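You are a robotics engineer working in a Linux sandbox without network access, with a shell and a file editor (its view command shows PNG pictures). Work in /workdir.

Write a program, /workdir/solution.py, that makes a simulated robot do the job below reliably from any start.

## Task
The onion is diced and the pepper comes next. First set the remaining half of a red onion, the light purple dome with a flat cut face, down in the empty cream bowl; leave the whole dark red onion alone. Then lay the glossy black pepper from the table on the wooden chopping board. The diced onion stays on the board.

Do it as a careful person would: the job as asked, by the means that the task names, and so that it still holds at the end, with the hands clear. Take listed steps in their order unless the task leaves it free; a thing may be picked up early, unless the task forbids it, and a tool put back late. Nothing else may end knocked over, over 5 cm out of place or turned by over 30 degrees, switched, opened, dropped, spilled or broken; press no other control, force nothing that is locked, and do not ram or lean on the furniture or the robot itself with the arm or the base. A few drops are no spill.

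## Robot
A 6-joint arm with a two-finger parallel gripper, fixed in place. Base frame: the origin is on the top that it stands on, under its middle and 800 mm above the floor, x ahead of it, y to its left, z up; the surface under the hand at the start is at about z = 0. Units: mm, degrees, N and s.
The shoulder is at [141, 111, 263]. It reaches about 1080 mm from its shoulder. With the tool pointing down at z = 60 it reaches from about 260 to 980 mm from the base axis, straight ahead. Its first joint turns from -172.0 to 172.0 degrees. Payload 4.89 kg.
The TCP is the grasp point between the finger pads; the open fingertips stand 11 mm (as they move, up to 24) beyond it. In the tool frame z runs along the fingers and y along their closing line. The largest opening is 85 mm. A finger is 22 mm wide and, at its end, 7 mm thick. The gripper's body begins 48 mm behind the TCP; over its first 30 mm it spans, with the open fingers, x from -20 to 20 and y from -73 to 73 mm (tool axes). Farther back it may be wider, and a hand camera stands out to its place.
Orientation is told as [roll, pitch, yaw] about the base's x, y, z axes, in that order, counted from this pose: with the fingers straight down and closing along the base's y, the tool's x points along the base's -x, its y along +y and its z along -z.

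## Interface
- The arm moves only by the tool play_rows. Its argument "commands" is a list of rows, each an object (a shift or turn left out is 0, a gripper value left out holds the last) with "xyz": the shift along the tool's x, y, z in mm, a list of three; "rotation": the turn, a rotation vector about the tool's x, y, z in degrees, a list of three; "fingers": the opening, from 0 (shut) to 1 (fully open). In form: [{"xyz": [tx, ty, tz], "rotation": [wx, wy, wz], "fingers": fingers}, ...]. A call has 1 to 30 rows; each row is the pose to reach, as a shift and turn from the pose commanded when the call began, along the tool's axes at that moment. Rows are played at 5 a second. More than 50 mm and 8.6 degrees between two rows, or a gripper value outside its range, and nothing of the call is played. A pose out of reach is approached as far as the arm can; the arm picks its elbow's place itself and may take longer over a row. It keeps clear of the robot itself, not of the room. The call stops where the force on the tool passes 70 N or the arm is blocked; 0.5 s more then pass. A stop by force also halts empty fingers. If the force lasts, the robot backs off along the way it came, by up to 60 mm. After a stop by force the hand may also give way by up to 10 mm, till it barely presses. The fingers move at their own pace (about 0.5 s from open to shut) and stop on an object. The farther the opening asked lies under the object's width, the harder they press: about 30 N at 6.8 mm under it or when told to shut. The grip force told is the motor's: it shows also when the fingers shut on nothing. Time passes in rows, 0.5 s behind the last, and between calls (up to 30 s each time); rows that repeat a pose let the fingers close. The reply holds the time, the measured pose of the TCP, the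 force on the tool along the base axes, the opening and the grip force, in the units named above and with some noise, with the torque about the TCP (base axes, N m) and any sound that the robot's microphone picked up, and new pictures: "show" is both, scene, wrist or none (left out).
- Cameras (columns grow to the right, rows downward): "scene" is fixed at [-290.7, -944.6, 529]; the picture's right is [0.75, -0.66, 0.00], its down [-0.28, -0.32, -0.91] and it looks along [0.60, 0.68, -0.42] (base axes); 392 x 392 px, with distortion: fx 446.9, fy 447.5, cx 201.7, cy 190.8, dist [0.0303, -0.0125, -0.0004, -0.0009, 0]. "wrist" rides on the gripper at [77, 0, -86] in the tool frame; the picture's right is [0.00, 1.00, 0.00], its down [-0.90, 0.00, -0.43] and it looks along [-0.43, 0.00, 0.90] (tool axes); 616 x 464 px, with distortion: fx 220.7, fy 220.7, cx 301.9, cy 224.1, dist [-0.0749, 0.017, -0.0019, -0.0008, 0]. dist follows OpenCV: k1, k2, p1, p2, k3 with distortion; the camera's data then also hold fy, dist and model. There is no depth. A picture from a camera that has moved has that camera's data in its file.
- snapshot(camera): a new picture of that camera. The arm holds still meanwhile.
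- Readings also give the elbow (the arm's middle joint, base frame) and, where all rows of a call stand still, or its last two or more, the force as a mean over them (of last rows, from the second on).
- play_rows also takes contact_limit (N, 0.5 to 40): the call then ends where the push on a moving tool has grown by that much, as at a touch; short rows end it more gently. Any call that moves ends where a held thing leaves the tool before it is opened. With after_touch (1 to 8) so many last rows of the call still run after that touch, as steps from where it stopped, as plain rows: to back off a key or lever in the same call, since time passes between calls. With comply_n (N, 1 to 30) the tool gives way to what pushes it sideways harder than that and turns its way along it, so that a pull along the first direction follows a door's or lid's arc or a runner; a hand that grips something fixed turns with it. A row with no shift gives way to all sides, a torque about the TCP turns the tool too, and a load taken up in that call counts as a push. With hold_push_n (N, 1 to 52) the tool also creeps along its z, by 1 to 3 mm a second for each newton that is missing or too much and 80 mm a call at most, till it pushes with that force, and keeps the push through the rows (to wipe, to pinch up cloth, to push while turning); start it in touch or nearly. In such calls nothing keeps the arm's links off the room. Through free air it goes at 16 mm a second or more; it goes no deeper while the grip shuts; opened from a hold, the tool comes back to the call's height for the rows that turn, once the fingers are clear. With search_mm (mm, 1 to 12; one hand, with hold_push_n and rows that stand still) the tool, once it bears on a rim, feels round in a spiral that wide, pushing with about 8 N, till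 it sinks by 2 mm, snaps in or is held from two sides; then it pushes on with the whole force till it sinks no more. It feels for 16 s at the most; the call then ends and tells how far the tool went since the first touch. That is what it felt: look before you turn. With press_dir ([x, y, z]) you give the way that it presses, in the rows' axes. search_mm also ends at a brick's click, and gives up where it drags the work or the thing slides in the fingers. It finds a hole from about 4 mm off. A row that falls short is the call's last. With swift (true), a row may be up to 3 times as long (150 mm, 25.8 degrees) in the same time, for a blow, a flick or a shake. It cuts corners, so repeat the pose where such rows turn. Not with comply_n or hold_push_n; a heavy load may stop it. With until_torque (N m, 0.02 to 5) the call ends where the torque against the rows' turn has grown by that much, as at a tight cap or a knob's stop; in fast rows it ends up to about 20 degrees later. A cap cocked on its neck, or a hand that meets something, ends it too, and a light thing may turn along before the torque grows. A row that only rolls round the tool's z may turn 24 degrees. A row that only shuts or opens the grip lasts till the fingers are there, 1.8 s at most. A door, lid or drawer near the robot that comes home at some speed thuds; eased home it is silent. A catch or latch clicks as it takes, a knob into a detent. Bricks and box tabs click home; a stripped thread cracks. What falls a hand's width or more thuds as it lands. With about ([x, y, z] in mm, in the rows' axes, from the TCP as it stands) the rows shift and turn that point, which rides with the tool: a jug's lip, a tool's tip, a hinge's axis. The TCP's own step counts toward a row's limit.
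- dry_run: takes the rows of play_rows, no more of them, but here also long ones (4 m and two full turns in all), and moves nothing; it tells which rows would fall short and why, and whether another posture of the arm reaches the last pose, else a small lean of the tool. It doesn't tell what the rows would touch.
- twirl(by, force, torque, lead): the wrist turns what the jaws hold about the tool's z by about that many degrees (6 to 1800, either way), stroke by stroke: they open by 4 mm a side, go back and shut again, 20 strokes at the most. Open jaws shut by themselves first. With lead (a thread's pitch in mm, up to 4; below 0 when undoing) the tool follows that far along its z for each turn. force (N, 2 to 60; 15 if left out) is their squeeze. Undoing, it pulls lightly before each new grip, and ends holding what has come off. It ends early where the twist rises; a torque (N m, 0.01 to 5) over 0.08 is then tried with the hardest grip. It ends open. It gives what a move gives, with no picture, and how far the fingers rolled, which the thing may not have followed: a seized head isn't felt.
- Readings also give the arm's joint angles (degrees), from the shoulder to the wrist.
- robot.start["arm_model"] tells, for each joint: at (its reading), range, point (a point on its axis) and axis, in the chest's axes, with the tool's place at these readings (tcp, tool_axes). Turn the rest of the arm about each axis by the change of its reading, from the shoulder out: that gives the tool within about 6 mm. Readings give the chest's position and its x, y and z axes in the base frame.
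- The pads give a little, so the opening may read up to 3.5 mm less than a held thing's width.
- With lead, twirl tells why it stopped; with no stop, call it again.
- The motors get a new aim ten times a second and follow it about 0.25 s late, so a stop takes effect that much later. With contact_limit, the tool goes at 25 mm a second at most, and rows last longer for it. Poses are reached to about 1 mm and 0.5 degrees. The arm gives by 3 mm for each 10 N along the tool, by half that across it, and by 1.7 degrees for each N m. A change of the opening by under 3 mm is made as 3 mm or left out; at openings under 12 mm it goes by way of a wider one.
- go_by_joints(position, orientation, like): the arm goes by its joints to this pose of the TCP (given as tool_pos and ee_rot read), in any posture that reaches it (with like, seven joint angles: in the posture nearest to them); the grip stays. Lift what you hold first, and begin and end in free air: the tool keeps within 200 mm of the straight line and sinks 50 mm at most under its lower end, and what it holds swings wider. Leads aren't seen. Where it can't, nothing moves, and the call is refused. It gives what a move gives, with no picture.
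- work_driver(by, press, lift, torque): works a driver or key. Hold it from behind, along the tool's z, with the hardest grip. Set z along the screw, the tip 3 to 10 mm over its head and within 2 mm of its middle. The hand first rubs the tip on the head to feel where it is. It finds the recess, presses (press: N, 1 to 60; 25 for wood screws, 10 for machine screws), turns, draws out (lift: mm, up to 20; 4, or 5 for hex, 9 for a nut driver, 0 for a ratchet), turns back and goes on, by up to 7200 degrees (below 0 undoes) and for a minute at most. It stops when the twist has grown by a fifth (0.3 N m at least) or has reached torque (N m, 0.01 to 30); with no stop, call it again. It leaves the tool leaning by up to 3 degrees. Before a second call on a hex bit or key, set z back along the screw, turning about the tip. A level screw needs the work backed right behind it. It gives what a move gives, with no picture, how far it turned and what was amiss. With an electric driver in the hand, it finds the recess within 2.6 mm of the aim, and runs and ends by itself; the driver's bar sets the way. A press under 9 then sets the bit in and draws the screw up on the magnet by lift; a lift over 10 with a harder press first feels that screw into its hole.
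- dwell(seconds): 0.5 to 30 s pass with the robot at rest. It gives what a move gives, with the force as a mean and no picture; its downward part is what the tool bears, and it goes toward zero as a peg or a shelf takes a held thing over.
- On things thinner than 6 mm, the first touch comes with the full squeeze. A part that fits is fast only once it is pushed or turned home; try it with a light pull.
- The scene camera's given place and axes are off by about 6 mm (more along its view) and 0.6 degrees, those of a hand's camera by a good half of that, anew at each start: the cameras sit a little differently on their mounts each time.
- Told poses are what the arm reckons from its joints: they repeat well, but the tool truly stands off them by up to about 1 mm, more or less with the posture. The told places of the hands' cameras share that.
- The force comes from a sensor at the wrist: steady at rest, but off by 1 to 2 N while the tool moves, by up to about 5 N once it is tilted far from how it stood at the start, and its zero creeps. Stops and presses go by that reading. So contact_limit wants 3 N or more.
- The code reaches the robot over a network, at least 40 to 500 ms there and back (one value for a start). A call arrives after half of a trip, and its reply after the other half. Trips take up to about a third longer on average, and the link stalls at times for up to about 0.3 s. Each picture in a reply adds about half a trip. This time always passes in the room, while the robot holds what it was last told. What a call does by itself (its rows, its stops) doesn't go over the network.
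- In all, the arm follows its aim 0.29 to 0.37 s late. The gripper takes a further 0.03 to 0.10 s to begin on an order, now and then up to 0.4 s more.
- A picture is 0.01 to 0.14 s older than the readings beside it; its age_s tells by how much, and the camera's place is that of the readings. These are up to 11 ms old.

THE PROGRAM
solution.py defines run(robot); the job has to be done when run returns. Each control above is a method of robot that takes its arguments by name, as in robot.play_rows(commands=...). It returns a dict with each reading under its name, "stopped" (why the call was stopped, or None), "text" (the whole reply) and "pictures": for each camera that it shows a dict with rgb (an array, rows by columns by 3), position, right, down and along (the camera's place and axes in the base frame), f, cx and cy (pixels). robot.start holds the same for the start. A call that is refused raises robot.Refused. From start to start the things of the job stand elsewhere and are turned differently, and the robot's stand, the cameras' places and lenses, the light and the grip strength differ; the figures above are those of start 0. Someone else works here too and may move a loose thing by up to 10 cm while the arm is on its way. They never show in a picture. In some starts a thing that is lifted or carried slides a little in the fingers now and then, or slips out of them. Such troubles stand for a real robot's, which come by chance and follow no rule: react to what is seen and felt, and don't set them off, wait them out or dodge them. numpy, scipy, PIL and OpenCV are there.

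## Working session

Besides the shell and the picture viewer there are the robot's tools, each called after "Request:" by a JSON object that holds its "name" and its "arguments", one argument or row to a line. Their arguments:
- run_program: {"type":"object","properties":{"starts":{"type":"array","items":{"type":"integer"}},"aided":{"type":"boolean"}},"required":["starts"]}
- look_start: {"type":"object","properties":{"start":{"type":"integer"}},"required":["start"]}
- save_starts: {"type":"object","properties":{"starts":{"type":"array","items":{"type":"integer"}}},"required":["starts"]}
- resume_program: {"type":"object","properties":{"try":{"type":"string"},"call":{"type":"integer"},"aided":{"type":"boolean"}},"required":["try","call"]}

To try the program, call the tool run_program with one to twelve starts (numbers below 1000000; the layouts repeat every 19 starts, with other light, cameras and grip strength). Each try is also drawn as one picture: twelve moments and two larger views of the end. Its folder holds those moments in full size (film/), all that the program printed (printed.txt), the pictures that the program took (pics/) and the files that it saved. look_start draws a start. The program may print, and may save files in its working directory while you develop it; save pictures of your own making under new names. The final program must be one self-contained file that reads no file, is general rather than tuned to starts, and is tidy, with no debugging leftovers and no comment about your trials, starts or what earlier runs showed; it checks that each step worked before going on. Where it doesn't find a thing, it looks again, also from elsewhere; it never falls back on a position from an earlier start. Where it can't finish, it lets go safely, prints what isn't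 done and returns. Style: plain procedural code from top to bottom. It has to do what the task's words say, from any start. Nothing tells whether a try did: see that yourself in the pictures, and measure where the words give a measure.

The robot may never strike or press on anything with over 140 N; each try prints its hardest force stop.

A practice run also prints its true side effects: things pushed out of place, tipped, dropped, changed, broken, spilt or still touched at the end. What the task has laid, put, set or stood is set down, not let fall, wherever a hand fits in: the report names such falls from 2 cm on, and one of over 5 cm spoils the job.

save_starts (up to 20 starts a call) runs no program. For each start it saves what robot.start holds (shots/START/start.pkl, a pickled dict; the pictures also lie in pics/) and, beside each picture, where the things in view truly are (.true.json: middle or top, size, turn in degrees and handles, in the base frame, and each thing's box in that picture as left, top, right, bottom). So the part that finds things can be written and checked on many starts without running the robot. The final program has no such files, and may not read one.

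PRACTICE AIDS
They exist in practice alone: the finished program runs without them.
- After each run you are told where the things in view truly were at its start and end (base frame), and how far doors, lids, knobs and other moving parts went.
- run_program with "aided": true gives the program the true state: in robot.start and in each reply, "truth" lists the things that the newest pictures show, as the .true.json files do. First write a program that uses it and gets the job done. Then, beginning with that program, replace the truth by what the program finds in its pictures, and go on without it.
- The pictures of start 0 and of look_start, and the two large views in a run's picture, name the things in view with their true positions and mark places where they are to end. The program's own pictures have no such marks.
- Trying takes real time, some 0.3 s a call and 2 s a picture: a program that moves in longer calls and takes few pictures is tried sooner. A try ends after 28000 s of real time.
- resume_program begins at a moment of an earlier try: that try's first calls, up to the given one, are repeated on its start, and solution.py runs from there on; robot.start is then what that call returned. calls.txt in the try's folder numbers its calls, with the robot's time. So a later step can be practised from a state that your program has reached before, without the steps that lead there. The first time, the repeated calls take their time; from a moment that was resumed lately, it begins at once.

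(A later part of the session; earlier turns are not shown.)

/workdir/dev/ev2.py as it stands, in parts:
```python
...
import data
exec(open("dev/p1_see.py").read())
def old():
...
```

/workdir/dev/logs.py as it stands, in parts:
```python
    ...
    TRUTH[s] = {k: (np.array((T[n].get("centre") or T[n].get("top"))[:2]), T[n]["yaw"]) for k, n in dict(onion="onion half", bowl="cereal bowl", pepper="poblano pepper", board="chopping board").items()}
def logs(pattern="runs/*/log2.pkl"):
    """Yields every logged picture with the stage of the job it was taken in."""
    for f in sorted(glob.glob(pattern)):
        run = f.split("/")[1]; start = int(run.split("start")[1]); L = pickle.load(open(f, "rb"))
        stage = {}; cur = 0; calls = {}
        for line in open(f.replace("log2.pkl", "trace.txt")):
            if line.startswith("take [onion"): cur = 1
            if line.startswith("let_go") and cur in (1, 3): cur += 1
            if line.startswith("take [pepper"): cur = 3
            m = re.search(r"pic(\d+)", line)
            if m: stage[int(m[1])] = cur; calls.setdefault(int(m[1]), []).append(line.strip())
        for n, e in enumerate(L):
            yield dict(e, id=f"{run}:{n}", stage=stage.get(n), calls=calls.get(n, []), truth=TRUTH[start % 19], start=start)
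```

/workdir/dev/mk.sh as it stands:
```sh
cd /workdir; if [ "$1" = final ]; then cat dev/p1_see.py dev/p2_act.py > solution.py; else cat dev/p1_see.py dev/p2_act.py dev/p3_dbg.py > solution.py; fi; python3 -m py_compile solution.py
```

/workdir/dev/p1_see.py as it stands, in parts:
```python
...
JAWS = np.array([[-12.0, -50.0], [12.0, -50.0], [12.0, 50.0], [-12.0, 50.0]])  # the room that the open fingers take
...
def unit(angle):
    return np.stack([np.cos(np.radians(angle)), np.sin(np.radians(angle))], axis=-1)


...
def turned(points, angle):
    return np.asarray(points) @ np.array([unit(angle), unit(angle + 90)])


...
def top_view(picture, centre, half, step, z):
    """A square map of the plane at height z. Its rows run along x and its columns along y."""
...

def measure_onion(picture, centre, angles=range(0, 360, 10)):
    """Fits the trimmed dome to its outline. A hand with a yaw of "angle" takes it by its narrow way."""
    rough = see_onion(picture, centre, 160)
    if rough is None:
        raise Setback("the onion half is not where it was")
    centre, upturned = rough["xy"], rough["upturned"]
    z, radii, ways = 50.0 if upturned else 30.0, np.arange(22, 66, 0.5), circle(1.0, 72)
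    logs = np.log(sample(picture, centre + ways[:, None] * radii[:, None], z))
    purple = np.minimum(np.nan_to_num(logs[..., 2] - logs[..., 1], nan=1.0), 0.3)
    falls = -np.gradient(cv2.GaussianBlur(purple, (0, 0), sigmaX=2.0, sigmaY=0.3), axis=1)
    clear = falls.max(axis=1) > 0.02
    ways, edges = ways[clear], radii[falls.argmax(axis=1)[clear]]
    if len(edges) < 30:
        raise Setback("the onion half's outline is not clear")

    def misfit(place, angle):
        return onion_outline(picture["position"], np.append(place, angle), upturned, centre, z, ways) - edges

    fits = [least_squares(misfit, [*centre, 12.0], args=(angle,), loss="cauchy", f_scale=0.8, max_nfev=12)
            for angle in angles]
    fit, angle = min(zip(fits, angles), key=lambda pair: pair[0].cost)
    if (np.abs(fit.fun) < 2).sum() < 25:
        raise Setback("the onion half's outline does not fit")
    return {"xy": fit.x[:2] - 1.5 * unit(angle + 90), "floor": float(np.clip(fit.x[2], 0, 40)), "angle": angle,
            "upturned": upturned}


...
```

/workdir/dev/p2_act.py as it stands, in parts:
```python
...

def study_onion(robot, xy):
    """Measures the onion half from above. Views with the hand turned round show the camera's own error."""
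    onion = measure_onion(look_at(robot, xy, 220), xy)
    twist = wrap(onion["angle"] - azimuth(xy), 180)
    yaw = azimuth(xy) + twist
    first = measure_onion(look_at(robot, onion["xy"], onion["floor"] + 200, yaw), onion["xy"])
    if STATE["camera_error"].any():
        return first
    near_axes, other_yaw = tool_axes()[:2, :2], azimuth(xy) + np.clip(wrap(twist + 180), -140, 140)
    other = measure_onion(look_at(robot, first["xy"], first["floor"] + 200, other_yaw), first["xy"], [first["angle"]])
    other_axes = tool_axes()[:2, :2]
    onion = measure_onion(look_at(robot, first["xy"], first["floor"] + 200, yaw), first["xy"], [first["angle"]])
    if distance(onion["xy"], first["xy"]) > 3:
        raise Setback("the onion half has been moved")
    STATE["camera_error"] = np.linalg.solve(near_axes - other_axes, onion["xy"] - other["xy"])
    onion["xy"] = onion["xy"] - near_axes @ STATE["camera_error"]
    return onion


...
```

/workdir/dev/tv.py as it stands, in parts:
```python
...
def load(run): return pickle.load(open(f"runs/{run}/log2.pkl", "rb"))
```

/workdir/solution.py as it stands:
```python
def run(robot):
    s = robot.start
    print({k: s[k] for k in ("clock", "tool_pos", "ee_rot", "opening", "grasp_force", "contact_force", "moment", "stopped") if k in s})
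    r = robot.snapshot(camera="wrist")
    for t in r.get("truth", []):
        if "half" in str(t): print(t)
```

Request:
{"name": "resume_program", "arguments": {
  "try": "023_start118",
  "call": 35,
  "aided": true
}}

```text
start 118: the program ran to its end; ended at 59 s after 1 calls; force stops 0; side effects: onion half is still touched; picture: runs/025_start118/film.png
truly, at the start (base frame, mm): onion half middle [448.0, -399.0, 38.0], turned 131.0 degrees; cereal bowl middle [728.0, -40.0, 34.0], turned -164.0 degrees; poblano pepper middle [349.0, -541.0, 26.0], turned -179.0 degrees; chopping board top [509.0, -356.0, 18.0], turned -180.0 degrees; onion piece middle [489.0, -290.0, 32.0], turned 179.0 degrees; onion piece middle [517.0, -279.0, 33.0], turned 179.0 degrees; onion piece middle [506.0, -310.0, 36.0], turned 178.0 degrees; onion piece middle [507.0, -286.0, 32.0], turned -172.0 degrees; onion piece middle [513.0, -265.0, 30.0], turned -177.0 degrees; onion piece middle [524.0, -309.0, 36.0], turned 178.0 degrees; onion piece middle [518.0, -330.0, 38.0], turned -179.0 degrees; onion piece middle [523.0, -287.0, 30.0], turned -171.0 degrees; onion piece middle [525.0, -271.0, 29.0], turned -179.0 degrees; onion piece middle [485.0, -327.0, 35.0], turned -174.0 degrees; onion piece middle [482.0, -311.0, 30.0], turned -175.0 degrees; onion piece middle [537.0, -281.0, 30.0], turned -179.0 degrees
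truly, at the end (base frame, mm): onion half middle [449.0, -399.0, 38.0], turned 132.0 degrees; cereal bowl middle [728.0, -40.0, 34.0], turned -164.0 degrees; poblano pepper middle [348.0, -541.0, 26.0], turned -179.0 degrees; chopping board top [509.0, -356.0, 18.0], turned -180.0 degrees; onion piece middle [489.0, -370.0, 20.0], turned -180.0 degrees; onion piece middle [499.0, -394.0, 21.0], turned -180.0 degrees; onion piece middle [477.0, -356.0, 21.0], turned -180.0 degrees; onion piece middle [497.0, -417.0, 21.0], turned 179.0 degrees; onion piece middle [496.0, -372.0, 31.0], turned 179.0 degrees; onion piece middle [503.0, -397.0, 29.0], turned -180.0 degrees; onion piece middle [499.0, -412.0, 21.0], turned 180.0 degrees; onion piece middle [502.0, -402.0, 27.0], turned 180.0 degrees; onion piece middle [502.0, -406.0, 21.0], turned 180.0 degrees; onion piece middle [503.0, -382.0, 28.0], turned -180.0 degrees; onion piece middle [457.0, -344.0, 21.0], turned -180.0 degrees; onion piece middle [503.0, -383.0, 25.0], turned -180.0 degrees
{'clock': 58.4, 'tool_pos': [448.3, -397.6, 37.0], 'ee_rot': [-0.1, 0.3, -129.8], 'opening': 73.3, 'grasp_force': 21.9, 'contact_force': [-0.9, 0.6, 3.2], 'moment': [0.0, -0.06, -0.01], 'stopped': None}
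{'name': 'onion half', 'centre': [449.0, -399.0, 38.0], 'size': [76.0, 85.0, 41.0], 'yaw': 132.0, 'tilt': 0, 'foot_top_z': [18.0, 59.0]}
```

Request:
{"name": "resume_program", "arguments": {
  "try": "023_start118",
  "call": 36,
  "aided": true
}}

```text
start 118: the program ran to its end; ended at 60 s after 1 calls; force stops 0; side effects: none; picture: runs/026_start118/film.png
truly, at the start (base frame, mm): onion half middle [448.0, -399.0, 38.0], turned 131.0 degrees; cereal bowl middle [728.0, -40.0, 34.0], turned -164.0 degrees; poblano pepper middle [349.0, -541.0, 26.0], turned -179.0 degrees; chopping board top [509.0, -356.0, 18.0], turned -180.0 degrees; onion piece middle [489.0, -290.0, 32.0], turned 179.0 degrees; onion piece middle [517.0, -279.0, 33.0], turned 179.0 degrees; onion piece middle [506.0, -310.0, 36.0], turned 178.0 degrees; onion piece middle [507.0, -286.0, 32.0], turned -172.0 degrees; onion piece middle [513.0, -265.0, 30.0], turned -177.0 degrees; onion piece middle [524.0, -309.0, 36.0], turned 178.0 degrees; onion piece middle [518.0, -330.0, 38.0], turned -179.0 degrees; onion piece middle [523.0, -287.0, 30.0], turned -171.0 degrees; onion piece middle [525.0, -271.0, 29.0], turned -179.0 degrees; onion piece middle [485.0, -327.0, 35.0], turned -174.0 degrees; onion piece middle [482.0, -311.0, 30.0], turned -175.0 degrees; onion piece middle [537.0, -281.0, 30.0], turned -179.0 degrees
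truly, at the end (base frame, mm): onion half middle [449.0, -405.0, 38.0], turned 145.0 degrees; cereal bowl middle [728.0, -40.0, 34.0], turned -164.0 degrees; poblano pepper middle [348.0, -541.0, 26.0], turned -179.0 degrees; chopping board top [509.0, -356.0, 18.0], turned -180.0 degrees; onion piece middle [496.0, -372.0, 31.0], turned 179.0 degrees; onion piece middle [503.0, -397.0, 29.0], turned 180.0 degrees; onion piece middle [493.0, -350.0, 35.0], turned 179.0 degrees; onion piece middle [508.0, -384.0, 31.0], turned -180.0 degrees; onion piece middle [502.0, -402.0, 27.0], turned 180.0 degrees; onion piece middle [503.0, -382.0, 28.0], turned -180.0 degrees; onion piece middle [503.0, -421.0, 28.0], turned 179.0 degrees; onion piece middle [486.0, -354.0, 28.0], turned -179.0 degrees; onion piece middle [502.0, -371.0, 27.0], turned 179.0 degrees; onion piece middle [514.0, -401.0, 31.0], turned 157.0 degrees; onion piece middle [501.0, -356.0, 31.0], turned 180.0 degrees; onion piece middle [503.0, -383.0, 25.0], turned -180.0 degrees
{'clock': 60.0, 'tool_pos': [448.4, -398.1, 134.2], 'ee_rot': [0.0, -0.2, -129.8], 'opening': 69.1, 'grasp_force': 0.1, 'contact_force': [-0.3, -0.2, 0.4], 'moment': [0.03, -0.04, -0.01], 'stopped': 'stopped in row 5: the held thing left the tool; the commanded pose is now the measured one'}
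{'name': 'onion half', 'centre': [449.0, -405.0, 38.0], 'size': [76.0, 85.0, 41.0], 'yaw': 145.0, 'tilt': 0, 'foot_top_z': [18.0, 59.0]}
```

```bash
cd /workdir && ls dev; ls runs | awk -F_ '{print $1}' | sort | uniq -c | tr '\n' ' '; for r in 001 002 003 004 005 006 007 008; do f=$(ls -d runs/${r}_* | head -1); echo $f; grep -n "GRIP\|fingers\": 0\|FORCE =" $f/solution.py | head -5; done
```

```text
a.png
aided.py
all.py
brief.sh
data.py
diag.py
ev.py
ev2.py
final_v22.py
grips.py
head.py
lib.py
logs.py
mk.sh
o.png
o2.png
p1_see.py
p1_v1.py
p1_v2.py
p2_act.py
p2_v1.py
p2_v2.py
p3_dbg.py
p4_drop.py
sc0.png
sc1.png
sheet.py
showlog.py
summ.py
tv.py
v1.py
v2.py
v3.py
v4.py
v5.py
v6.py
v7.py
v8.py
wr0.png
wr1.png
x_look.py
x_slip.py
      1 002       1 003      10 004       1 005       1 006       2 007       9 008       9 011       2 012       3 013       3 014       1 015       1 016       3 017       4 018      10 019       1 020       5 021       9 022      10 023       1 024       1 025       1 026 
runs/002_start6
runs/003_start6
runs/004_start19
runs/005_start20
runs/006_start20
runs/007_start19
21:GRIP_FORCE = 18.0  # holds the vegetables without bruising them
22:TOUCH_FORCE = 4.0
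403:        if force > GRIP_FORCE - 4 or opening - STATE["asked"] > 6.8:
405:        set_opening(robot, STATE["asked"] - np.clip((GRIP_FORCE - force) / 2.6, 3.1, 5.0))
runs/008_start21
21:GRIP_FORCE = 18.0  # holds the vegetables without bruising them
22:TOUCH_FORCE = 4.0
403:        if force > GRIP_FORCE - 4 or opening - STATE["asked"] > 6.8:
405:        set_opening(robot, STATE["asked"] - np.clip((GRIP_FORCE - force) / 2.6, 3.1, 5.0))ls: cannot access 'runs/001_*': No such file or directory
grep: /solution.py: No such file or directory
```

Request:
{"name": "resume_program", "arguments": {
  "try": "023_start118",
  "call": 61,
  "aided": true
}}

```text
start 118: the program ran to its end; ended at 101 s after 1 calls; force stops 0; side effects: onion half is still touched; picture: runs/027_start118/film.png
truly, at the start (base frame, mm): onion half middle [448.0, -399.0, 38.0], turned 131.0 degrees; cereal bowl middle [728.0, -40.0, 34.0], turned -164.0 degrees; poblano pepper middle [349.0, -541.0, 26.0], turned -179.0 degrees; chopping board top [509.0, -356.0, 18.0], turned -180.0 degrees; onion piece middle [489.0, -290.0, 32.0], turned 179.0 degrees; onion piece middle [517.0, -279.0, 33.0], turned 179.0 degrees; onion piece middle [506.0, -310.0, 36.0], turned 178.0 degrees; onion piece middle [507.0, -286.0, 32.0], turned -172.0 degrees; onion piece middle [513.0, -265.0, 30.0], turned -177.0 degrees; onion piece middle [524.0, -309.0, 36.0], turned 178.0 degrees; onion piece middle [518.0, -330.0, 38.0], turned -179.0 degrees; onion piece middle [523.0, -287.0, 30.0], turned -171.0 degrees; onion piece middle [525.0, -271.0, 29.0], turned -179.0 degrees; onion piece middle [485.0, -327.0, 35.0], turned -174.0 degrees; onion piece middle [482.0,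 -311.0, 30.0], turned -175.0 degrees; onion piece middle [537.0, -281.0, 30.0], turned -179.0 degrees
truly, at the end (base frame, mm): onion half middle [449.0, -405.0, 38.0], turned 145.0 degrees; cereal bowl middle [728.0, -40.0, 34.0], turned -164.0 degrees; poblano pepper middle [348.0, -541.0, 26.0], turned -179.0 degrees; chopping board top [509.0, -356.0, 18.0], turned -180.0 degrees; onion piece middle [497.0, -417.0, 21.0], turned 178.0 degrees; onion piece middle [499.0, -411.0, 21.0], turned 179.0 degrees; onion piece middle [499.0, -394.0, 21.0], turned -180.0 degrees; onion piece middle [502.0, -402.0, 27.0], turned 179.0 degrees; onion piece middle [503.0, -397.0, 29.0], turned 180.0 degrees; onion piece middle [502.0, -406.0, 21.0], turned 179.0 degrees; onion piece middle [502.0, -421.0, 28.0], turned 173.0 degrees; onion piece middle [489.0, -370.0, 20.0], turned -180.0 degrees; onion piece middle [493.0, -437.0, 21.0], turned -180.0 degrees; onion piece middle [496.0, -373.0, 31.0], turned 179.0 degrees; onion piece middle [477.0, -356.0, 21.0], turned -180.0 degrees; onion piece middle [503.0, -382.0, 28.0], turned -180.0 degrees
{'clock': 100.1, 'tool_pos': [448.3, -404.4, 41.4], 'ee_rot': [-0.2, 0.3, -120.0], 'opening': 72.3, 'grasp_force': 19.5, 'contact_force': [-1.3, 0.5, 2.4], 'moment': [-0.01, -0.18, 0.0], 'stopped': None}
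{'name': 'onion half', 'centre': [449.0, -405.0, 38.0], 'size': [76.0, 85.0, 41.0], 'yaw': 145.0, 'tilt': 1, 'foot_top_z': [18.0, 59.0]}
```

```bash
cd /workdir && python3 - <<'EOF'
import glob, cv2, numpy as np, json
fs = sorted(glob.glob("runs/023_start118/pics/*_wrist.png"))
print(len(fs))
# snapshots in order of calls
calls=[int(l.split()[0]) for l in open("runs/023_start118/calls.txt") if "snapshot" in l]
fs=fs[1:]
print(len(calls), len(fs))
m=dict(zip(calls,fs))
sel=[107,130,134,155,177,181,201,221,241]
ims=[]
for c in sel:
    im=cv2.imread(m[c]); im=cv2.resize(im,None,fx=0.7,fy=0.7,interpolation=cv2.INTER_AREA)
    j=json.load(open(m[c].replace(".png",".json")))
    print(c, m[c], j.get("position"))
    cv2.putText(im,str(c),(4,16),0,0.6,(0,255,255),2); ims.append(im)
cv2.imwrite("dev/o.png",np.vstack([np.hstack(ims[i:i+3]) for i in range(0,9,3)]))
EOF
```

```text
91
90 90
107 runs/023_start118/pics/130_wrist.png [476.7, -330.8, 185.5]
130 runs/023_start118/pics/156_wrist.png [308.6, -323.3, 220.3]
134 runs/023_start118/pics/161_wrist.png [261.2, -266.0, 170.8]
155 runs/023_start118/pics/185_wrist.png [243.2, -286.0, 170.2]
177 runs/023_start118/pics/209_wrist.png [308.5, -322.3, 220.4]
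181 runs/023_start118/pics/213_wrist.png [240.6, -283.9, 169.9]
201 runs/023_start118/pics/235_wrist.png [346.0, -256.7, 170.1]
221 runs/023_start118/pics/257_wrist.png [269.2, -256.4, 170.3]
241 runs/023_start118/pics/278_wrist.png [232.0, -337.1, 169.5]
```

View /workdir/dev/o.png

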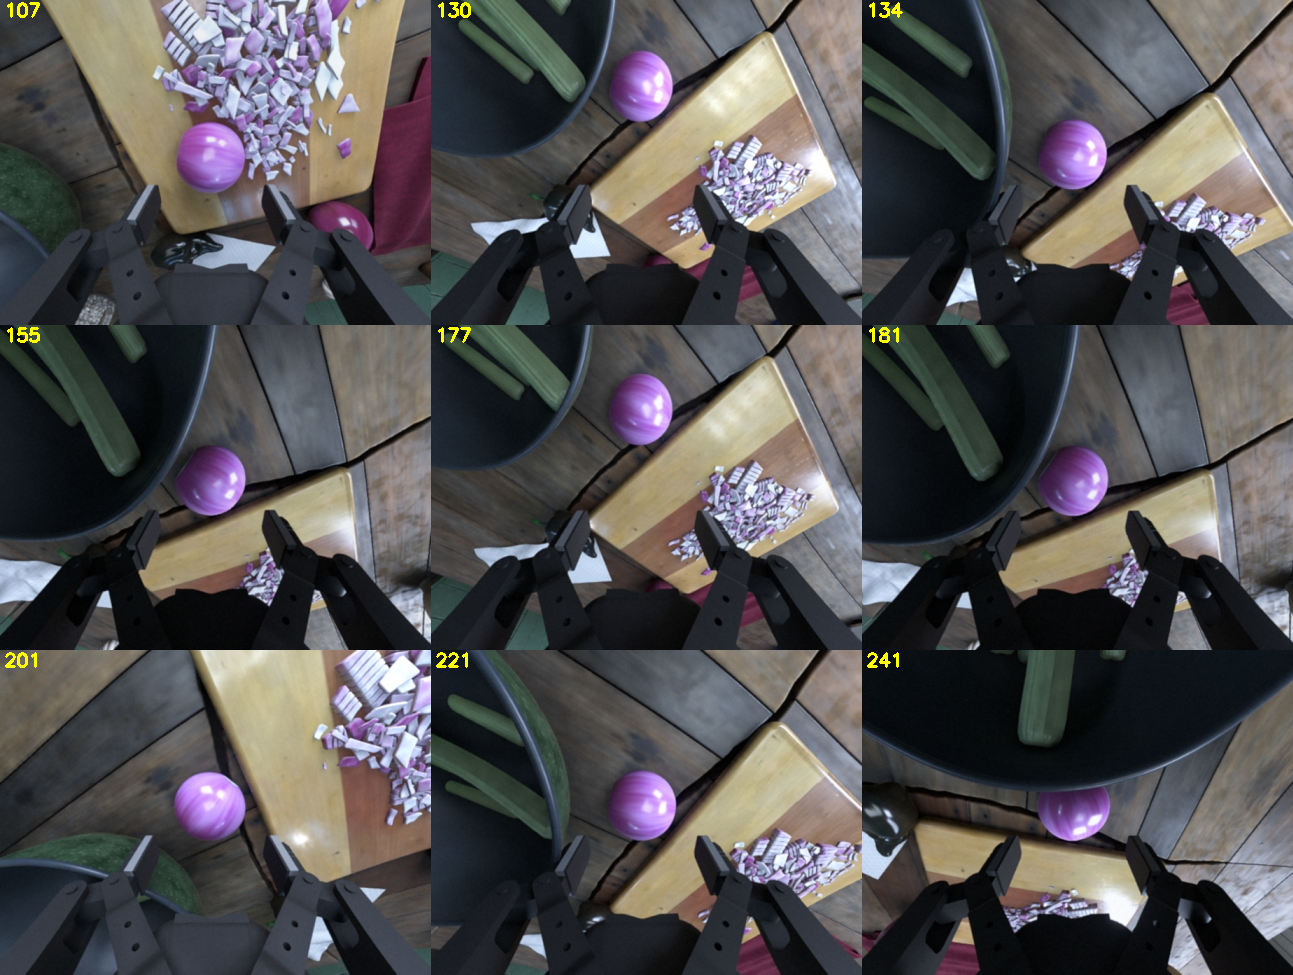

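```bash
cd /workdir && cat > dev/diag2.py <<'EOF'
def show(r):
    print({k: r[k] for k in ("clock", "tool_pos", "opening", "grasp_force", "contact_force", "stopped") if k in r},
          [(t["centre"], t["yaw"], t["tilt"]) for t in r.get("truth", []) if "half" in t["name"]])
def run(robot):
    show(robot.start)
    show(robot.play_rows(commands=[{"fingers": 0.6}] * 2, show="wrist"))
    show(robot.play_rows(commands=[{"xyz": [0, 0, -24.5 * k]} for k in (1, 2, 3, 4, 4)], show="wrist"))
    for k in range(3):
        show(robot.play_rows(commands=[{"xyz": [8.0 * k, 0, 0]} for k in (1, 2, 3, 4, 3, 2, 1, 0, 0)], show="wrist"))
EOF
cp dev/diag2.py solution.py; cat dev/x_slip.py | head -40
```

```text
def _show(tag):
    r = STATE["reading"]; print(tag, "t", r["clock"], r["tool_pos"], "w", r["opening"], "g", r["grasp_force"], "F", r["contact_force"], r["stopped"], flush=True)
def take(robot, thing, widths):
    set_opening(robot, min(widths[1], FULL_OPENING - 4))
    if not squeeze(robot, widths[0]):
        raise Setback("no hold")
    _show(" gripped")
    STATE["holding"], STATE["taken_at"] = thing, (tool_place(), tool_yaw(), tool_polar()[4])
    try:
        if MODE == "steps":
            for d in (4, 4, 8, 16, 30, 30):
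                play(robot, [{"xyz": [0, 0, -d]}] * 3); _show("  up")
        else:
            p = tool_place(); move(robot, [p[0], p[1], 135], tool_yaw(), 0, MODE)
        _show(" lifted")
        p = tool_place(); y = tool_yaw()
        for k in range(2):
            move(robot, p + [-60, -60, 0], y); move(robot, p, y); _show("  swung")
    except Setback:
        _show(" LOST"); raise
def run(robot):
    global MODE, ONION_GRASP, GRIP_FORCE
    STATE.update(reading=robot.start, holding=None, asked=FULL_OPENING, camera_error=np.zeros(2), blocked=0)
    near = np.array([448., -399])
    for MODE, ONION_GRASP, GRIP_FORCE in CFG:
        print("CFG", MODE, ONION_GRASP, GRIP_FORCE)
        try:
            near = find(robot, see_onion, near)["xy"]
            pick_onion(robot, near)
        except Setback as e: print(" setback", e)
        recover(robot)
```

Request:
{"name": "resume_program", "arguments": {
  "try": "023_start118",
  "call": 35,
  "aided": true
}}

```text
start 118: the program ran to its end; ended at 70 s after 5 calls; force stops 0; side effects: onion half is still touched; picture: runs/028_start118/film.png
truly, at the start (base frame, mm): onion half middle [448.0, -399.0, 38.0], turned 131.0 degrees; cereal bowl middle [728.0, -40.0, 34.0], turned -164.0 degrees; poblano pepper middle [349.0, -541.0, 26.0], turned -179.0 degrees; chopping board top [509.0, -356.0, 18.0], turned -180.0 degrees; onion piece middle [489.0, -290.0, 32.0], turned 179.0 degrees; onion piece middle [517.0, -279.0, 33.0], turned 179.0 degrees; onion piece middle [506.0, -310.0, 36.0], turned 178.0 degrees; onion piece middle [507.0, -286.0, 32.0], turned -172.0 degrees; onion piece middle [513.0, -265.0, 30.0], turned -177.0 degrees; onion piece middle [524.0, -309.0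, 36.0], turned 178.0 degrees; onion piece middle [518.0, -330.0, 38.0], turned -179.0 degrees; onion piece middle [523.0, -287.0, 30.0], turned -171.0 degrees; onion piece middle [525.0, -271.0, 29.0], turned -179.0 degrees; onion piece middle [485.0, -327.0, 35.0], turned -174.0 degrees; onion piece middle [482.0, -311.0, 30.0], turned -175.0 degrees; onion piece middle [537.0, -281.0, 30.0], turned -179.0 degrees
truly, at the end (base frame, mm): onion half middle [452.0, -394.0, 121.0], turned 143.0 degrees; cereal bowl middle [728.0, -40.0, 34.0], turned -164.0 degrees; poblano pepper middle [348.0, -541.0, 26.0], turned -179.0 degrees; chopping board top [509.0, -356.0, 18.0], turned -180.0 degrees; onion piece middle [496.0, -373.0, 31.0], turned 179.0 degrees; onion piece middle [503.0, -397.0, 29.0], turned -180.0 degrees; onion piece middle [493.0, -350.0, 35.0], turned 179.0 degrees; onion piece middle [508.0, -384.0, 31.0], turned -180.0 degrees; onion piece middle [502.0, -402.0, 27.0], turned 180.0 degrees; onion piece middle [503.0, -382.0, 28.0], turned -180.0 degrees; onion piece middle [503.0, -421.0, 28.0], turned 179.0 degrees; onion piece middle [486.0, -354.0, 28.0], turned -179.0 degrees; onion piece middle [502.0, -371.0, 27.0], turned 179.0 degrees; onion piece middle [514.0, -401.0, 31.0], turned 157.0 degrees; onion piece middle [501.0, -356.0, 31.0], turned 180.0 degrees; onion piece middle [503.0, -383.0, 25.0], turned -180.0 degrees
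{'clock': 58.4, 'tool_pos': [448.3, -397.6, 37.0], 'opening': 73.3, 'grasp_force': 21.9, 'contact_force': [-0.9, 0.6, 3.2], 'stopped': None} [([449.0, -399.0, 38.0], 132.0, 0)]
{'clock': 60.0, 'tool_pos': [448.0, -397.6, 38.3], 'opening': 68.5, 'grasp_force': 32.8, 'contact_force': [-1.8, 0.7, 6.7], 'stopped': None} [([449.0, -399.0, 38.0], 132.0, 0)]
{'clock': 62.0, 'tool_pos': [448.5, -397.9, 134.5], 'opening': 61.6, 'grasp_force': 40.8, 'contact_force': [0.3, -0.4, -1.8], 'stopped': None} [([452.0, -394.0, 122.0], 143.0, 54)]
{'clock': 64.7, 'tool_pos': [448.5, -397.8, 134.3], 'opening': 61.1, 'grasp_force': 38.7, 'contact_force': [0.0, -0.3, -1.1], 'stopped': None} [([452.0, -393.0, 122.0], 143.0, 54)]
{'clock': 67.5, 'tool_pos': [448.4, -398.2, 134.4], 'opening': 61.1, 'grasp_force': 39.0, 'contact_force': [0.1, -0.3, -1.2], 'stopped': None} [([452.0, -394.0, 122.0], 143.0, 54)]
{'clock': 70.3, 'tool_pos': [448.6, -397.9, 133.6], 'opening': 61.1, 'grasp_force': 39.0, 'contact_force': [-0.1, -0.1, -1.4], 'stopped': None} [([452.0, -394.0, 121.0], 143.0, 54)]
```

```bash
cd /workdir && for d in runs/00[2356]_* runs/012_* runs/013_*; do echo "== $d"; ls $d | tr '\n' ' '; echo; grep -v "^$" $d/printed.txt 2>/dev/null | cut -c1-130 | head -70; done | head -190
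```

```text
== runs/002_start6
calls.txt film film.png pics printed.txt solution.py 
[586.0, -425.1, 449.7] [0.1, 25.0, -36.0] [-48.5, 49.6, 0.0, 14.5, 39.6, 95.2, -11.4] None
clock: 2.9
tool_pos: [586.0, -425.1, 449.7]
ee_rot: [0.1, 25.0, -36.0]
contact_force: [-0.3, -0.5, 0.8]
moment: [0.05, -0.1, -0.03]
opening: 85.2
grasp_force: 0.1
joint angles: [-48.5, 49.6, 0.0, 14.5, 39.6, 95.2, -11.4]
elbow: [280.0, -237.7, 539.1]
joints allow a turn about the tool's z of: [180.0, -160.0]
chest position: [0.2, -0.1, 262.8]
chest axes: [[1.0, 0.0001, 0.0], [-0.0001, 1.0, 0.0], [0.0, 0.0, 1.0]]
dict_keys(['stopped', 'text', 'clock', 'tool_pos', 'ee_rot', 'contact_force', 'moment', 'opening', 'grasp_force', 'joint angles', 
[555.6, -399.8, 213.9] [-0.1, 0.2, 41.1] [-51.0, 25.1, 0.0, 94.2, 119.4, 90.1, -92.1] None
[556.2, -397.4, 103.6] [0.1, -0.3, 41.1] [-51.0, 33.9, 0.0, 99.6, 133.4, 89.7, -92.1] None
[475.7, -590.3, 212.9] [0.4, -0.2, 1.1] [-65.6, 35.9, 0.0, 77.0, 112.6, 89.7, -66.7] None
[476.1, -589.6, 114.0] [-0.2, 0.1, 1.2] [-65.4, 42.2, 0.0, 82.3, 124.7, 90.2, -66.6] None
0 30 {'stopped': None, 'text': 'would fall short: row 7 (row 7: joint 3 at its end (1 is at the shoulder); short by 75.0 mm and 2.
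0 150 {'stopped': None, 'text': 'would fall short: row 7 (row 7: joint 3 at its end (1 is at the shoulder); short by 89.0 mm and 2
5 30 {'stopped': None, 'text': 'would fall short: row 7 (row 7: joint 3 at its end (1 is at the shoulder); short by 44.0 mm and 1.
5 150 {'stopped': None, 'text': 'would fall short: row 7 (row 7: joint 3 at its end (1 is at the shoulder); short by 58.0 mm and 1
10 30 {'stopped': None, 'text': 'would fall short: row 7 (row 7: joint 3 at its end (1 is at the shoulder); short by 13.0 mm and 0
10 150 {'stopped': None, 'text': 'would fall short: row 7 (row 7: joint 3 at its end (1 is at the shoulder); short by 25.0 mm and 
15 30 {'stopped': None, 'text': 'every row is in reach', 'every row is in reach': '', 'truth': [{'name': 'onion half', 'centre': [
15 150 {'stopped': None, 'text': 'every row is in reach', 'every row is in reach': '', 'truth': [{'name': 'onion half', 'centre': 
20 30 {'stopped': None, 'text': 'every row is in reach', 'every row is in reach': '', 'truth': [{'name': 'onion half', 'centre': [
20 150 {'stopped': None, 'text': 'every row is in reach', 'every row is in reach': '', 'truth': [{'name': 'onion half', 'centre': 
[991.4, -292.8, 158.7] [-0.2, -21.8, -16.6] [-26.2, 69.1, 0.0, 30.8, 121.5, 86.6, -8.9] None
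[992.2, -294.4, 99.9] [0.2, -22.2, -16.2] [-26.4, 72.5, 0.0, 32.8, 127.2, 85.9, -9.5] None
== runs/003_start6
calls.txt film film.png log.pkl pics printed.txt solution.py 
   stopped: stopped in row 8: the force on the tool changed by as much as was asked; the commanded pose now lies on the row's line
touch t 38.9 [498.7, -449.4, 28.8] [0.0, 0.0, 40.7] F [-0.5, -0.3, 1.2] open 85.2 0.5
backed t 40.0 [497.8, -448.5, 32.7] [-0.2, 0.0, 40.7] F [-0.7, 0.2, -0.3] open 85.2 0.0
gripped t 41.7 [498.3, -448.6, 33.9] [-0.1, 0.0, 41.1] F [-1.1, 0.4, 1.7] open 70.8 21.5
lifted t 43.4 [497.2, -449.1, 129.5] [-0.1, 0.0, 41.1] F [0.4, 0.8, -2.0] open 70.8 21.3
over bowl t 48.4 [992.8, -296.1, 149.7] [0.1, -19.6, -16.7] F [-1.2, 0.2, -3.2] open 70.8 21.9
   stopped: stopped in row 9: the force on the tool changed by as much as was asked; the commanded pose now lies on the row's line
touch t 53.5 [991.8, -294.2, 39.7] [-0.1, -16.7, -16.6] F [-0.9, -0.1, -3.2] open 70.8 21.9
released t 55.1 [991.8, -294.1, 40.0] [-0.1, -16.7, -16.6] F [-0.5, 0.5, -1.4] open 79.2 0.0
up t 58.2 [961.8, -285.3, 145.7] [0.3, -16.4, -16.2] F [-0.7, 0.2, -2.1] open 79.2 0.1
{'name': 'onion half', 'centre': [995.0, -297.0, 37.0], 'size': [76.0, 85.0, 41.0], 'yaw': 72.0, 'tilt': 7, 'foot_top_z': [11.0, 6
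down t 76.6 [390.0, -591.4, 27.9] [0.1, -0.1, 0.8] F [0.2, -0.5, 0.4] open 85.2 0.2
gripped t 78.9 [390.2, -592.0, 32.0] [-0.4, 0.0, 0.9] F [-1.7, -0.3, 8.5] open 58.4 22.6
lifted t 80.7 [390.0, -590.9, 125.9] [0.3, -0.2, 0.9] F [0.1, 0.0, -1.1] open 58.0 22.3
   stopped: stopped in row 4: the force on the tool changed by as much as was asked; the commanded pose now lies on the row's line
touch t 87.7 [479.2, -476.0, 49.7] [-0.2, 0.1, -89.9] F [0.1, 0.0, 0.2] open 58.0 21.5
released t 89.2 [479.2, -476.0, 49.7] [-0.2, 0.1, -89.9] F [-0.3, 0.5, -0.4] open 74.0 0.0
{'name': 'poblano pepper', 'centre': [481.0, -484.0, 43.0], 'size': [136.0, 63.0, 51.0], 'yaw': 90.0, 'tilt': 4, 'foot_top_z': [15
== runs/005_start20
calls.txt film film.png pics printed.txt solution.py 
start t 38.7 [398.1, -350.1, 33.2] [0.1, 0.3, 41.0] F [-0.5, 0.2, -0.4] open 85.0 0.0
78 78.0 0.0 -0.3 | 75 75.2 0.7 -0.2 | lifted 75.2 0.2 -0.2 [[398.0, -350.0, 38.0]]
77 77.3 0.1 0.2 | 74 74.9 1.9 0.8 | lifted 74.9 1.3 -1.7 [[399.0, -349.0, 49.0]]
79 79.1 0.0 0.3 | 76 76.3 0.1 0.1 | 73 74.5 3.5 0.6 | lifted 73.8 2.7 -1.6 [[399.0, -350.0, 50.0]]
72 73.5 5.6 1.3 |    stopped: stopped in row 2: the held thing left the tool; the commanded pose is now the measured one
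lifted 73.1 2.9 0.0 [[398.0, -351.0, 38.0]]
71 73.1 7.6 2.2 | lifted 73.1 6.6 -1.6 [[397.0, -349.0, 45.0]]
== runs/006_start20
calls.txt film film.png pics printed.txt solution.py 
71 73.1 7.5 1.2 | 68 72.1 14.4 1.2 | 65 70.7 22.8 3.1 | lifted 70.3 22.8 -1.6 [([398.0, -349.0, 51.0], 0)]
66 71.0 19.6 3.5 | lifted 70.7 19.2 -1.3 [([399.0, -349.0, 51.0], 1)]
66 71.0 19.3 3.2 | lifted 70.7 20.3 -2.0 [([398.0, -350.0, 49.0], 1)]
66 71.0 19.2 0.9 | lifted 70.7 20.6 -1.7 [([398.0, -349.0, 47.0], 0)]
66 71.0 19.3 3.5 | lifted 71.0 19.0 -1.6 [([399.0, -348.0, 46.0], 1)]
66 71.0 18.7 0.6 | lifted 71.0 19.1 -2.1 [([399.0, -349.0, 46.0], 0)]
74 74.9 1.4 0.6 | lifted 74.9 1.0 -1.8 [([400.0, -349.0, 46.0], 1)]
72 73.5 6.0 1.1 |    stopped: stopped in row 2: the held thing left the tool; the commanded pose is now the measured one
lifted 72.4 1.2 0.1 [([401.0, -349.0, 38.0], 0)]
71 73.1 6.6 1.3 | lifted 73.1 6.6 -1.6 [([400.0, -347.0, 48.0], 0)]
63 70.0 27.6 3.1 | lifted 70.0 23.6 -1.9 [([400.0, -348.0, 49.0], 1)]
== runs/012_start33
calls.txt film film.png log2.pkl pics printed.txt solution.py trace.txt 
Looking again: the onion half has been moved.
Done: the onion half is in the bowl and the pepper lies on the board.
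== runs/012_start34
calls.txt film film.png log2.pkl pics printed.txt solution.py trace.txt 
Looking again: the onion half has been moved.
Done: the onion half is in the bowl and the pepper lies on the board.
== runs/013_start40
calls.txt film film.png log2.pkl pics printed.txt solution.py trace.txt 
Looking again: the onion slipped out of the fingers.
Looking again: the pepper slipped out of the fingers.
Done: the onion half is in the bowl and the pepper lies on the board.
== runs/013_start43
calls.txt film film.png log2.pkl pics printed.txt solution.py trace.txt 
Looking again: the onion slipped out of the fingers.
Looking again: the pepper slipped out of the fingers.
Done: the onion half is in the bowl and the pepper lies on the board.
== runs/013_start47
calls.txt film film.png log2.pkl pics printed.txt solution.py trace.txt 
Looking again: the onion slipped out of the fingers.
Looking again: the pepper slipped out of the fingers.
Done: the onion half is in the bowl and the pepper lies on the board.
```

```bash
cd /workdir && grep -n "take\|squeeze\|set_opening" runs/024_start118/trace.txt | head -12 | cut -c1-170; sed -n 38,60p runs/024_start118/calls.txt | tr '\n' ';'; for s in 106 107; do echo; echo $s; sed -n 27,60p runs/022_start$s/calls.txt | awk '{printf "%s:%s%s ", $1,$2,substr($4,1,1)}'; done
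```

```text
21:set_opening [85.0] -> None | t50 [448.4 -397.8 139.1] w85.1 g0.1 F[-0.50 0.20 -0.50]
36:set_opening [78.0] -> None | t84 [420.4 -431.9 36.0] w78.1 g0.4 F[0.00 0.30 0.10]
37:set_opening [73.0] -> None | t85 [420.2 -432.1 36.3] w75.5 g7.9 F[0.70 -0.60 1.40]
38:set_opening [69.1] -> None | t87 [420.3 -432.1 36.6] w73.6 g19.7 F[-0.90 0.30 3.5]
39:squeeze [63] -> True | t87 [420.3 -432.1 36.6] w73.6 g19.7 F[-0.90 0.30 3.5]
40:squeeze [57] -> True | t89 [419.7 -431.7 134.2] w72.8 g17.7 F[-0.50 -0.40 -2.20]
41:take [onion [63 78.0]] -> None | t89 [419.7 -431.7 134.2] w72.8 g17.7 F[-0.50 -0.40 -2.20]
42:squeeze [58] -> True | t92 [313.9 -323.1 134.5] w72.8 g17.7 F[0.30 -0.30 -1.50]
43:squeeze [58] -> True | t95 [448.3 -23.4 135.7] w72.0 g15.9 F[0.00 -0.40 -1.90]
44:squeeze [58] -> True | t98 [728.3 -40.5 117.9] w72.0 g15.3 F[-0.80 0.00 -1.50]
47:set_opening [78.5] -> None | t105 [727.7 -38.2 35.7] w78.7 g0.1 F[0.20 -0.10 0.40]
48:set_opening [85.0] -> None | t108 [727.9 -38.2 135.4] w85.1 g0.1 F[0.20 -0.10 -0.80]
38 64.5 s play_rows;39 64.7 s snapshot;40 67.0 s play_rows;41 67.2 s snapshot;42 68.8 s play_rows;43 69.0 s snapshot;44 73.1 s play_rows;45 73.3 s snapshot;46 75.5 s play_rows;47 75.8 s snapshot;48 79.8 s play_rows;49 81.0 s play_rows;50 82.3 s play_rows;51 83.7 s play_rows;52 85.2 s play_rows;53 87.2 s play_rows;54 89.0 s play_rows;55 92.5 s play_rows;56 95.4 s play_rows;57 98.0 s play_rows;58 98.3 s snapshot;59 99.7 s play_rows;60 103.6 s play_rows;
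106
27:44.3p 28:44.5s 29:48.2p 30:49.4p 31:50.5p 32:51.8p 33:53.2p 34:55.1p 35:56.9p 36:60.1p 37:61.2p 38:63.7p 39:65.0p 40:66.0p 41:67.1p 42:68.8p 43:71.8p 44:72.0s 45:74.1p 46:74.2s 47:75.7p 48:78.7p 49:78.8s 50:81.0p 51:81.2s 52:82.7p 53:82.9s 54:85.2p 55:85.3s 56:87.5p 57:87.7s 58:91.7p 59:92.8p 60:93.9p 
107
27:48.9p 28:49.2s 29:51.1p 30:51.4s 31:55.6p 32:56.8p 33:58.1p 34:59.6p 35:61.1p 36:62.7p 37:64.7p 38:66.2p 39:69.8p 40:72.2p 41:75.1p 42:75.4s 43:76.7p 44:78.3p 45:79.4p 46:81.3p 47:83.8p 48:84.0s 49:86.3p 50:86.6s 51:88.8p 52:89.1s 53:91.4p 54:91.7s 55:93.3p 56:93.6s 57:95.7p 58:96.0s 59:98.3p 60:98.6s 
```

Request:
{"name": "resume_program", "arguments": {
  "try": "024_start118",
  "call": 53,
  "aided": true
}}

```text
start 118: the program ran to its end; ended at 99 s after 5 calls; force stops 0; side effects: onion half broken; onion half is still touched; picture: runs/029_start118/film.png
truly, at the start (base frame, mm): onion half middle [448.0, -399.0, 38.0], turned 131.0 degrees; cereal bowl middle [728.0, -40.0, 34.0], turned -164.0 degrees; poblano pepper middle [349.0, -541.0, 26.0], turned -179.0 degrees; chopping board top [509.0, -356.0, 18.0], turned -180.0 degrees; onion piece middle [489.0, -290.0, 32.0], turned 179.0 degrees; onion piece middle [517.0, -279.0, 33.0], turned 179.0 degrees; onion piece middle [506.0, -310.0, 36.0], turned 178.0 degrees; onion piece middle [507.0, -286.0, 32.0], turned -172.0 degrees; onion piece middle [513.0, -265.0, 30.0], turned -177.0 degrees; onion piece middle [524.0, -309.0, 36.0], turned 178.0 degrees; onion piece middle [518.0, -330.0, 38.0], turned -179.0 degrees; onion piece middle [523.0, -287.0, 30.0], turned -171.0 degrees; onion piece middle [525.0, -271.0, 29.0], turned -179.0 degrees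; onion piece middle [485.0, -327.0, 35.0], turned -174.0 degrees; onion piece middle [482.0, -311.0, 30.0], turned -175.0 degrees; onion piece middle [537.0, -281.0, 30.0], turned -179.0 degrees
truly, at the end (base frame, mm): onion half middle [420.0, -434.0, 134.0], turned 135.0 degrees; cereal bowl middle [728.0, -40.0, 34.0], turned -164.0 degrees; poblano pepper middle [348.0, -541.0, 26.0], turned -179.0 degrees; chopping board top [509.0, -356.0, 18.0], turned -180.0 degrees; onion piece middle [493.0, -436.0, 21.0], turned -180.0 degrees; onion piece middle [503.0, -421.0, 28.0], turned 179.0 degrees; onion piece middle [497.0, -417.0, 21.0], turned 180.0 degrees; onion piece middle [503.0, -397.0, 29.0], turned -180.0 degrees; onion piece middle [502.0, -402.0, 27.0], turned 180.0 degrees; onion piece middle [499.0, -412.0, 21.0], turned 180.0 degrees; onion piece middle [496.0, -373.0, 31.0], turned 179.0 degrees; onion piece middle [502.0, -406.0, 21.0], turned -180.0 degrees; onion piece middle [514.0, -401.0, 31.0], turned 157.0 degrees; onion piece middle [510.0, -429.0, 22.0], turned 180.0 degrees; onion piece middle [499.0, -394.0, 21.0], turned -180.0 degrees; onion piece middle [503.0, -382.0, 28.0], turned -180.0 degrees
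{'clock': 87.2, 'tool_pos': [420.5, -432.2, 36.7], 'opening': 73.6, 'grasp_force': 19.9, 'contact_force': [-0.9, 0.3, 3.5], 'stopped': None} [([420.0, -434.0, 38.0], 132.0, 0)]
{'clock': 88.6, 'tool_pos': [420.1, -432.0, 38.1], 'opening': 68.5, 'grasp_force': 32.5, 'contact_force': [-2.1, -0.4, 5.8], 'stopped': None} [([420.0, -434.0, 38.0], 132.0, 0)]
{'clock': 90.6, 'tool_pos': [420.0, -431.3, 133.9], 'opening': 64.8, 'grasp_force': 34.7, 'contact_force': [-0.3, -0.1, -1.3], 'stopped': None} [([419.0, -433.0, 134.0], 135.0, 0)]
{'clock': 93.3, 'tool_pos': [419.9, -431.7, 133.8], 'opening': 64.8, 'grasp_force': 34.3, 'contact_force': [-0.1, 0.1, -1.4], 'stopped': None} [([419.0, -434.0, 133.0], 135.0, 0)]
{'clock': 96.1, 'tool_pos': [420.3, -431.4, 133.7], 'opening': 64.8, 'grasp_force': 34.6, 'contact_force': [0.1, 0.2, -1.8], 'stopped': None} [([420.0, -434.0, 133.0], 135.0, 0)]
{'clock': 98.8, 'tool_pos': [420.5, -431.7, 134.0], 'opening': 64.8, 'grasp_force': 34.4, 'contact_force': [-0.4, -0.1, -2.0], 'stopped': None} [([420.0, -434.0, 134.0], 135.0, 0)]
```

```bash
cd /workdir && cp dev/final_v22.py solution.py && cp dev/p1_see.py dev/p1_v3.py && cp dev/p2_act.py dev/p2_v3.py && python3 - <<'EOF'
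p1 = open("dev/p1_see.py").read(); p2 = open("dev/p2_act.py").read()
old = '''    return {"xy": fit.x[:2] - 1.5 * unit(angle + 90), "floor": float(np.clip(fit.x[2], 0, 40)), "angle": angle,
            "upturned": upturned}
'''
new = '''    xy, floor = fit.x[:2] - 1.5 * unit(angle + 90), float(np.clip(fit.x[2], 0, 40))
    return {"xy": xy, "floor": floor, "angle": angle, "upturned": upturned, "dice": dice_round(picture, xy, floor)}
'''
assert old in p1
p1 = p1.replace(old, new)
old = 'def measure_onion('
new = '''def dice_round(picture, xy, floor):
    """The spots near the onion half, as offsets from it, that are covered by diced onion."""
    view = top_view(picture, xy, 70, 1.0, floor + 2)
    offsets = view["xy"] - xy
    return offsets[(np.linalg.norm(offsets, axis=2) > 48) & (view["blueness"] > -0.03) & (view["light"] > -0.1)]


def measure_onion('''
p1 = p1.replace(old, new, 1)
open("dev/p1_see.py", "w").write(p1)
EOF
cat > dev/ev3.py <<'EOF'
import sys, glob, re, pickle, numpy as np, cv2
src = open("dev/p1_see.py").read() + open("dev/p2_act.py").read()
exec(src)
ims = []
for d in sorted(glob.glob("runs/019_*") + glob.glob("runs/021_*") + glob.glob("runs/024_*")):
    L = pickle.load(open(d + "/log2.pkl", "rb")); T = open(d + "/trace.txt").read().splitlines()
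    k = next(i for i, l in enumerate(T) if l.startswith("study_onion") and "RAISED" not in l)
    l = [x for x in T[:k] if x.startswith("measure_onion")][-1]
    m = re.match(r"measure_onion \[pic(\d+) \[(\S+) (\S+)\]", l)
    pic = L[int(m[1])]["pic"]; o = measure_onion(pic, np.array([float(m[2]), float(m[3])]))
    def gap(t):
        return np.linalg.norm(np.maximum(np.abs(turned(o["dice"], -o["angle"] - t)) - JAWS.max(axis=0), 0), axis=1).min(initial=9)
    print(d[5:], o["angle"], round(o["floor"]), len(o["dice"]), " ".join(f"{gap(t):.0f}" for t in range(-40, 21, 5)))
    v = top_view(pic, o["xy"], 70, 0.5, o["floor"] + 2)
    im = np.nan_to_num(v["rgb"]).clip(0, 255).astype(np.uint8)[..., ::-1].copy()
    for p in o["dice"]: im[int(round(p[0] * 2 + 140)), int(round(p[1] * 2 + 140))] = (0, 255, 0)
    cv2.polylines(im, [(turned(JAWS, o["angle"])[:, ::-1] * 2 + 140).astype(np.int32)], True, (0, 0, 255))
    cv2.putText(im, d[9:], (4, 14), 0, 0.5, (0, 0, 0), 1); ims.append(im)
while len(ims) % 4: ims.append(0 * ims[0])
cv2.imwrite("dev/o.png", np.vstack([np.hstack(ims[i:i + 4]) for i in range(0, len(ims), 4)]))
EOF
echo "turns: -40 -35 -30 -25 -20 -15 -10 -5 0 5 10 15 20"; python3 dev/ev3.py
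```

```text
turns: -40 -35 -30 -25 -20 -15 -10 -5 0 5 10 15 20
019_start60 50 20 3475 1 1 5 6 4 2 1 0 0 0 0 0 0
019_start61 50 18 3560 1 1 4 6 4 2 1 0 0 0 0 0 0
019_start62 50 22 4233 1 0 3 5 3 1 0 0 0 0 0 0 0
019_start63 50 23 3547 1 1 5 6 4 2 1 0 0 0 0 0 0
019_start64 50 15 3320 2 2 5 6 4 2 1 0 0 0 0 0 0
019_start65 40 24 4453 0 0 0 1 4 6 3 1 1 0 0 0 0
019_start66 50 20 4089 1 1 4 6 4 2 1 0 0 0 0 0 0
019_start67 90 19 4503 1 2 1 4 5 3 2 0 0 0 0 0 0
019_start68 50 19 4068 2 2 5 6 4 2 1 0 0 0 0 0 0
019_start69 50 22 3535 3 2 4 5 3 1 0 0 0 0 0 0 0
021_start70 50 18 1089 9 9 9 9 9 9 9 9 9 9 9 9 9
021_start71 230 20 3461 0 0 3 7 5 4 2 1 0 0 0 0 0
021_start72 50 25 3487 0 2 5 6 4 2 1 0 0 0 0 0 0
021_start73 50 19 4086 3 3 5 5 3 2 1 0 0 0 0 0 0
021_start74 50 22 3491 1 1 4 6 4 2 1 0 0 0 0 0 0
024_start118 50 22 3604 0 0 3 5 3 2 1 0 0 0 0 0 0
```

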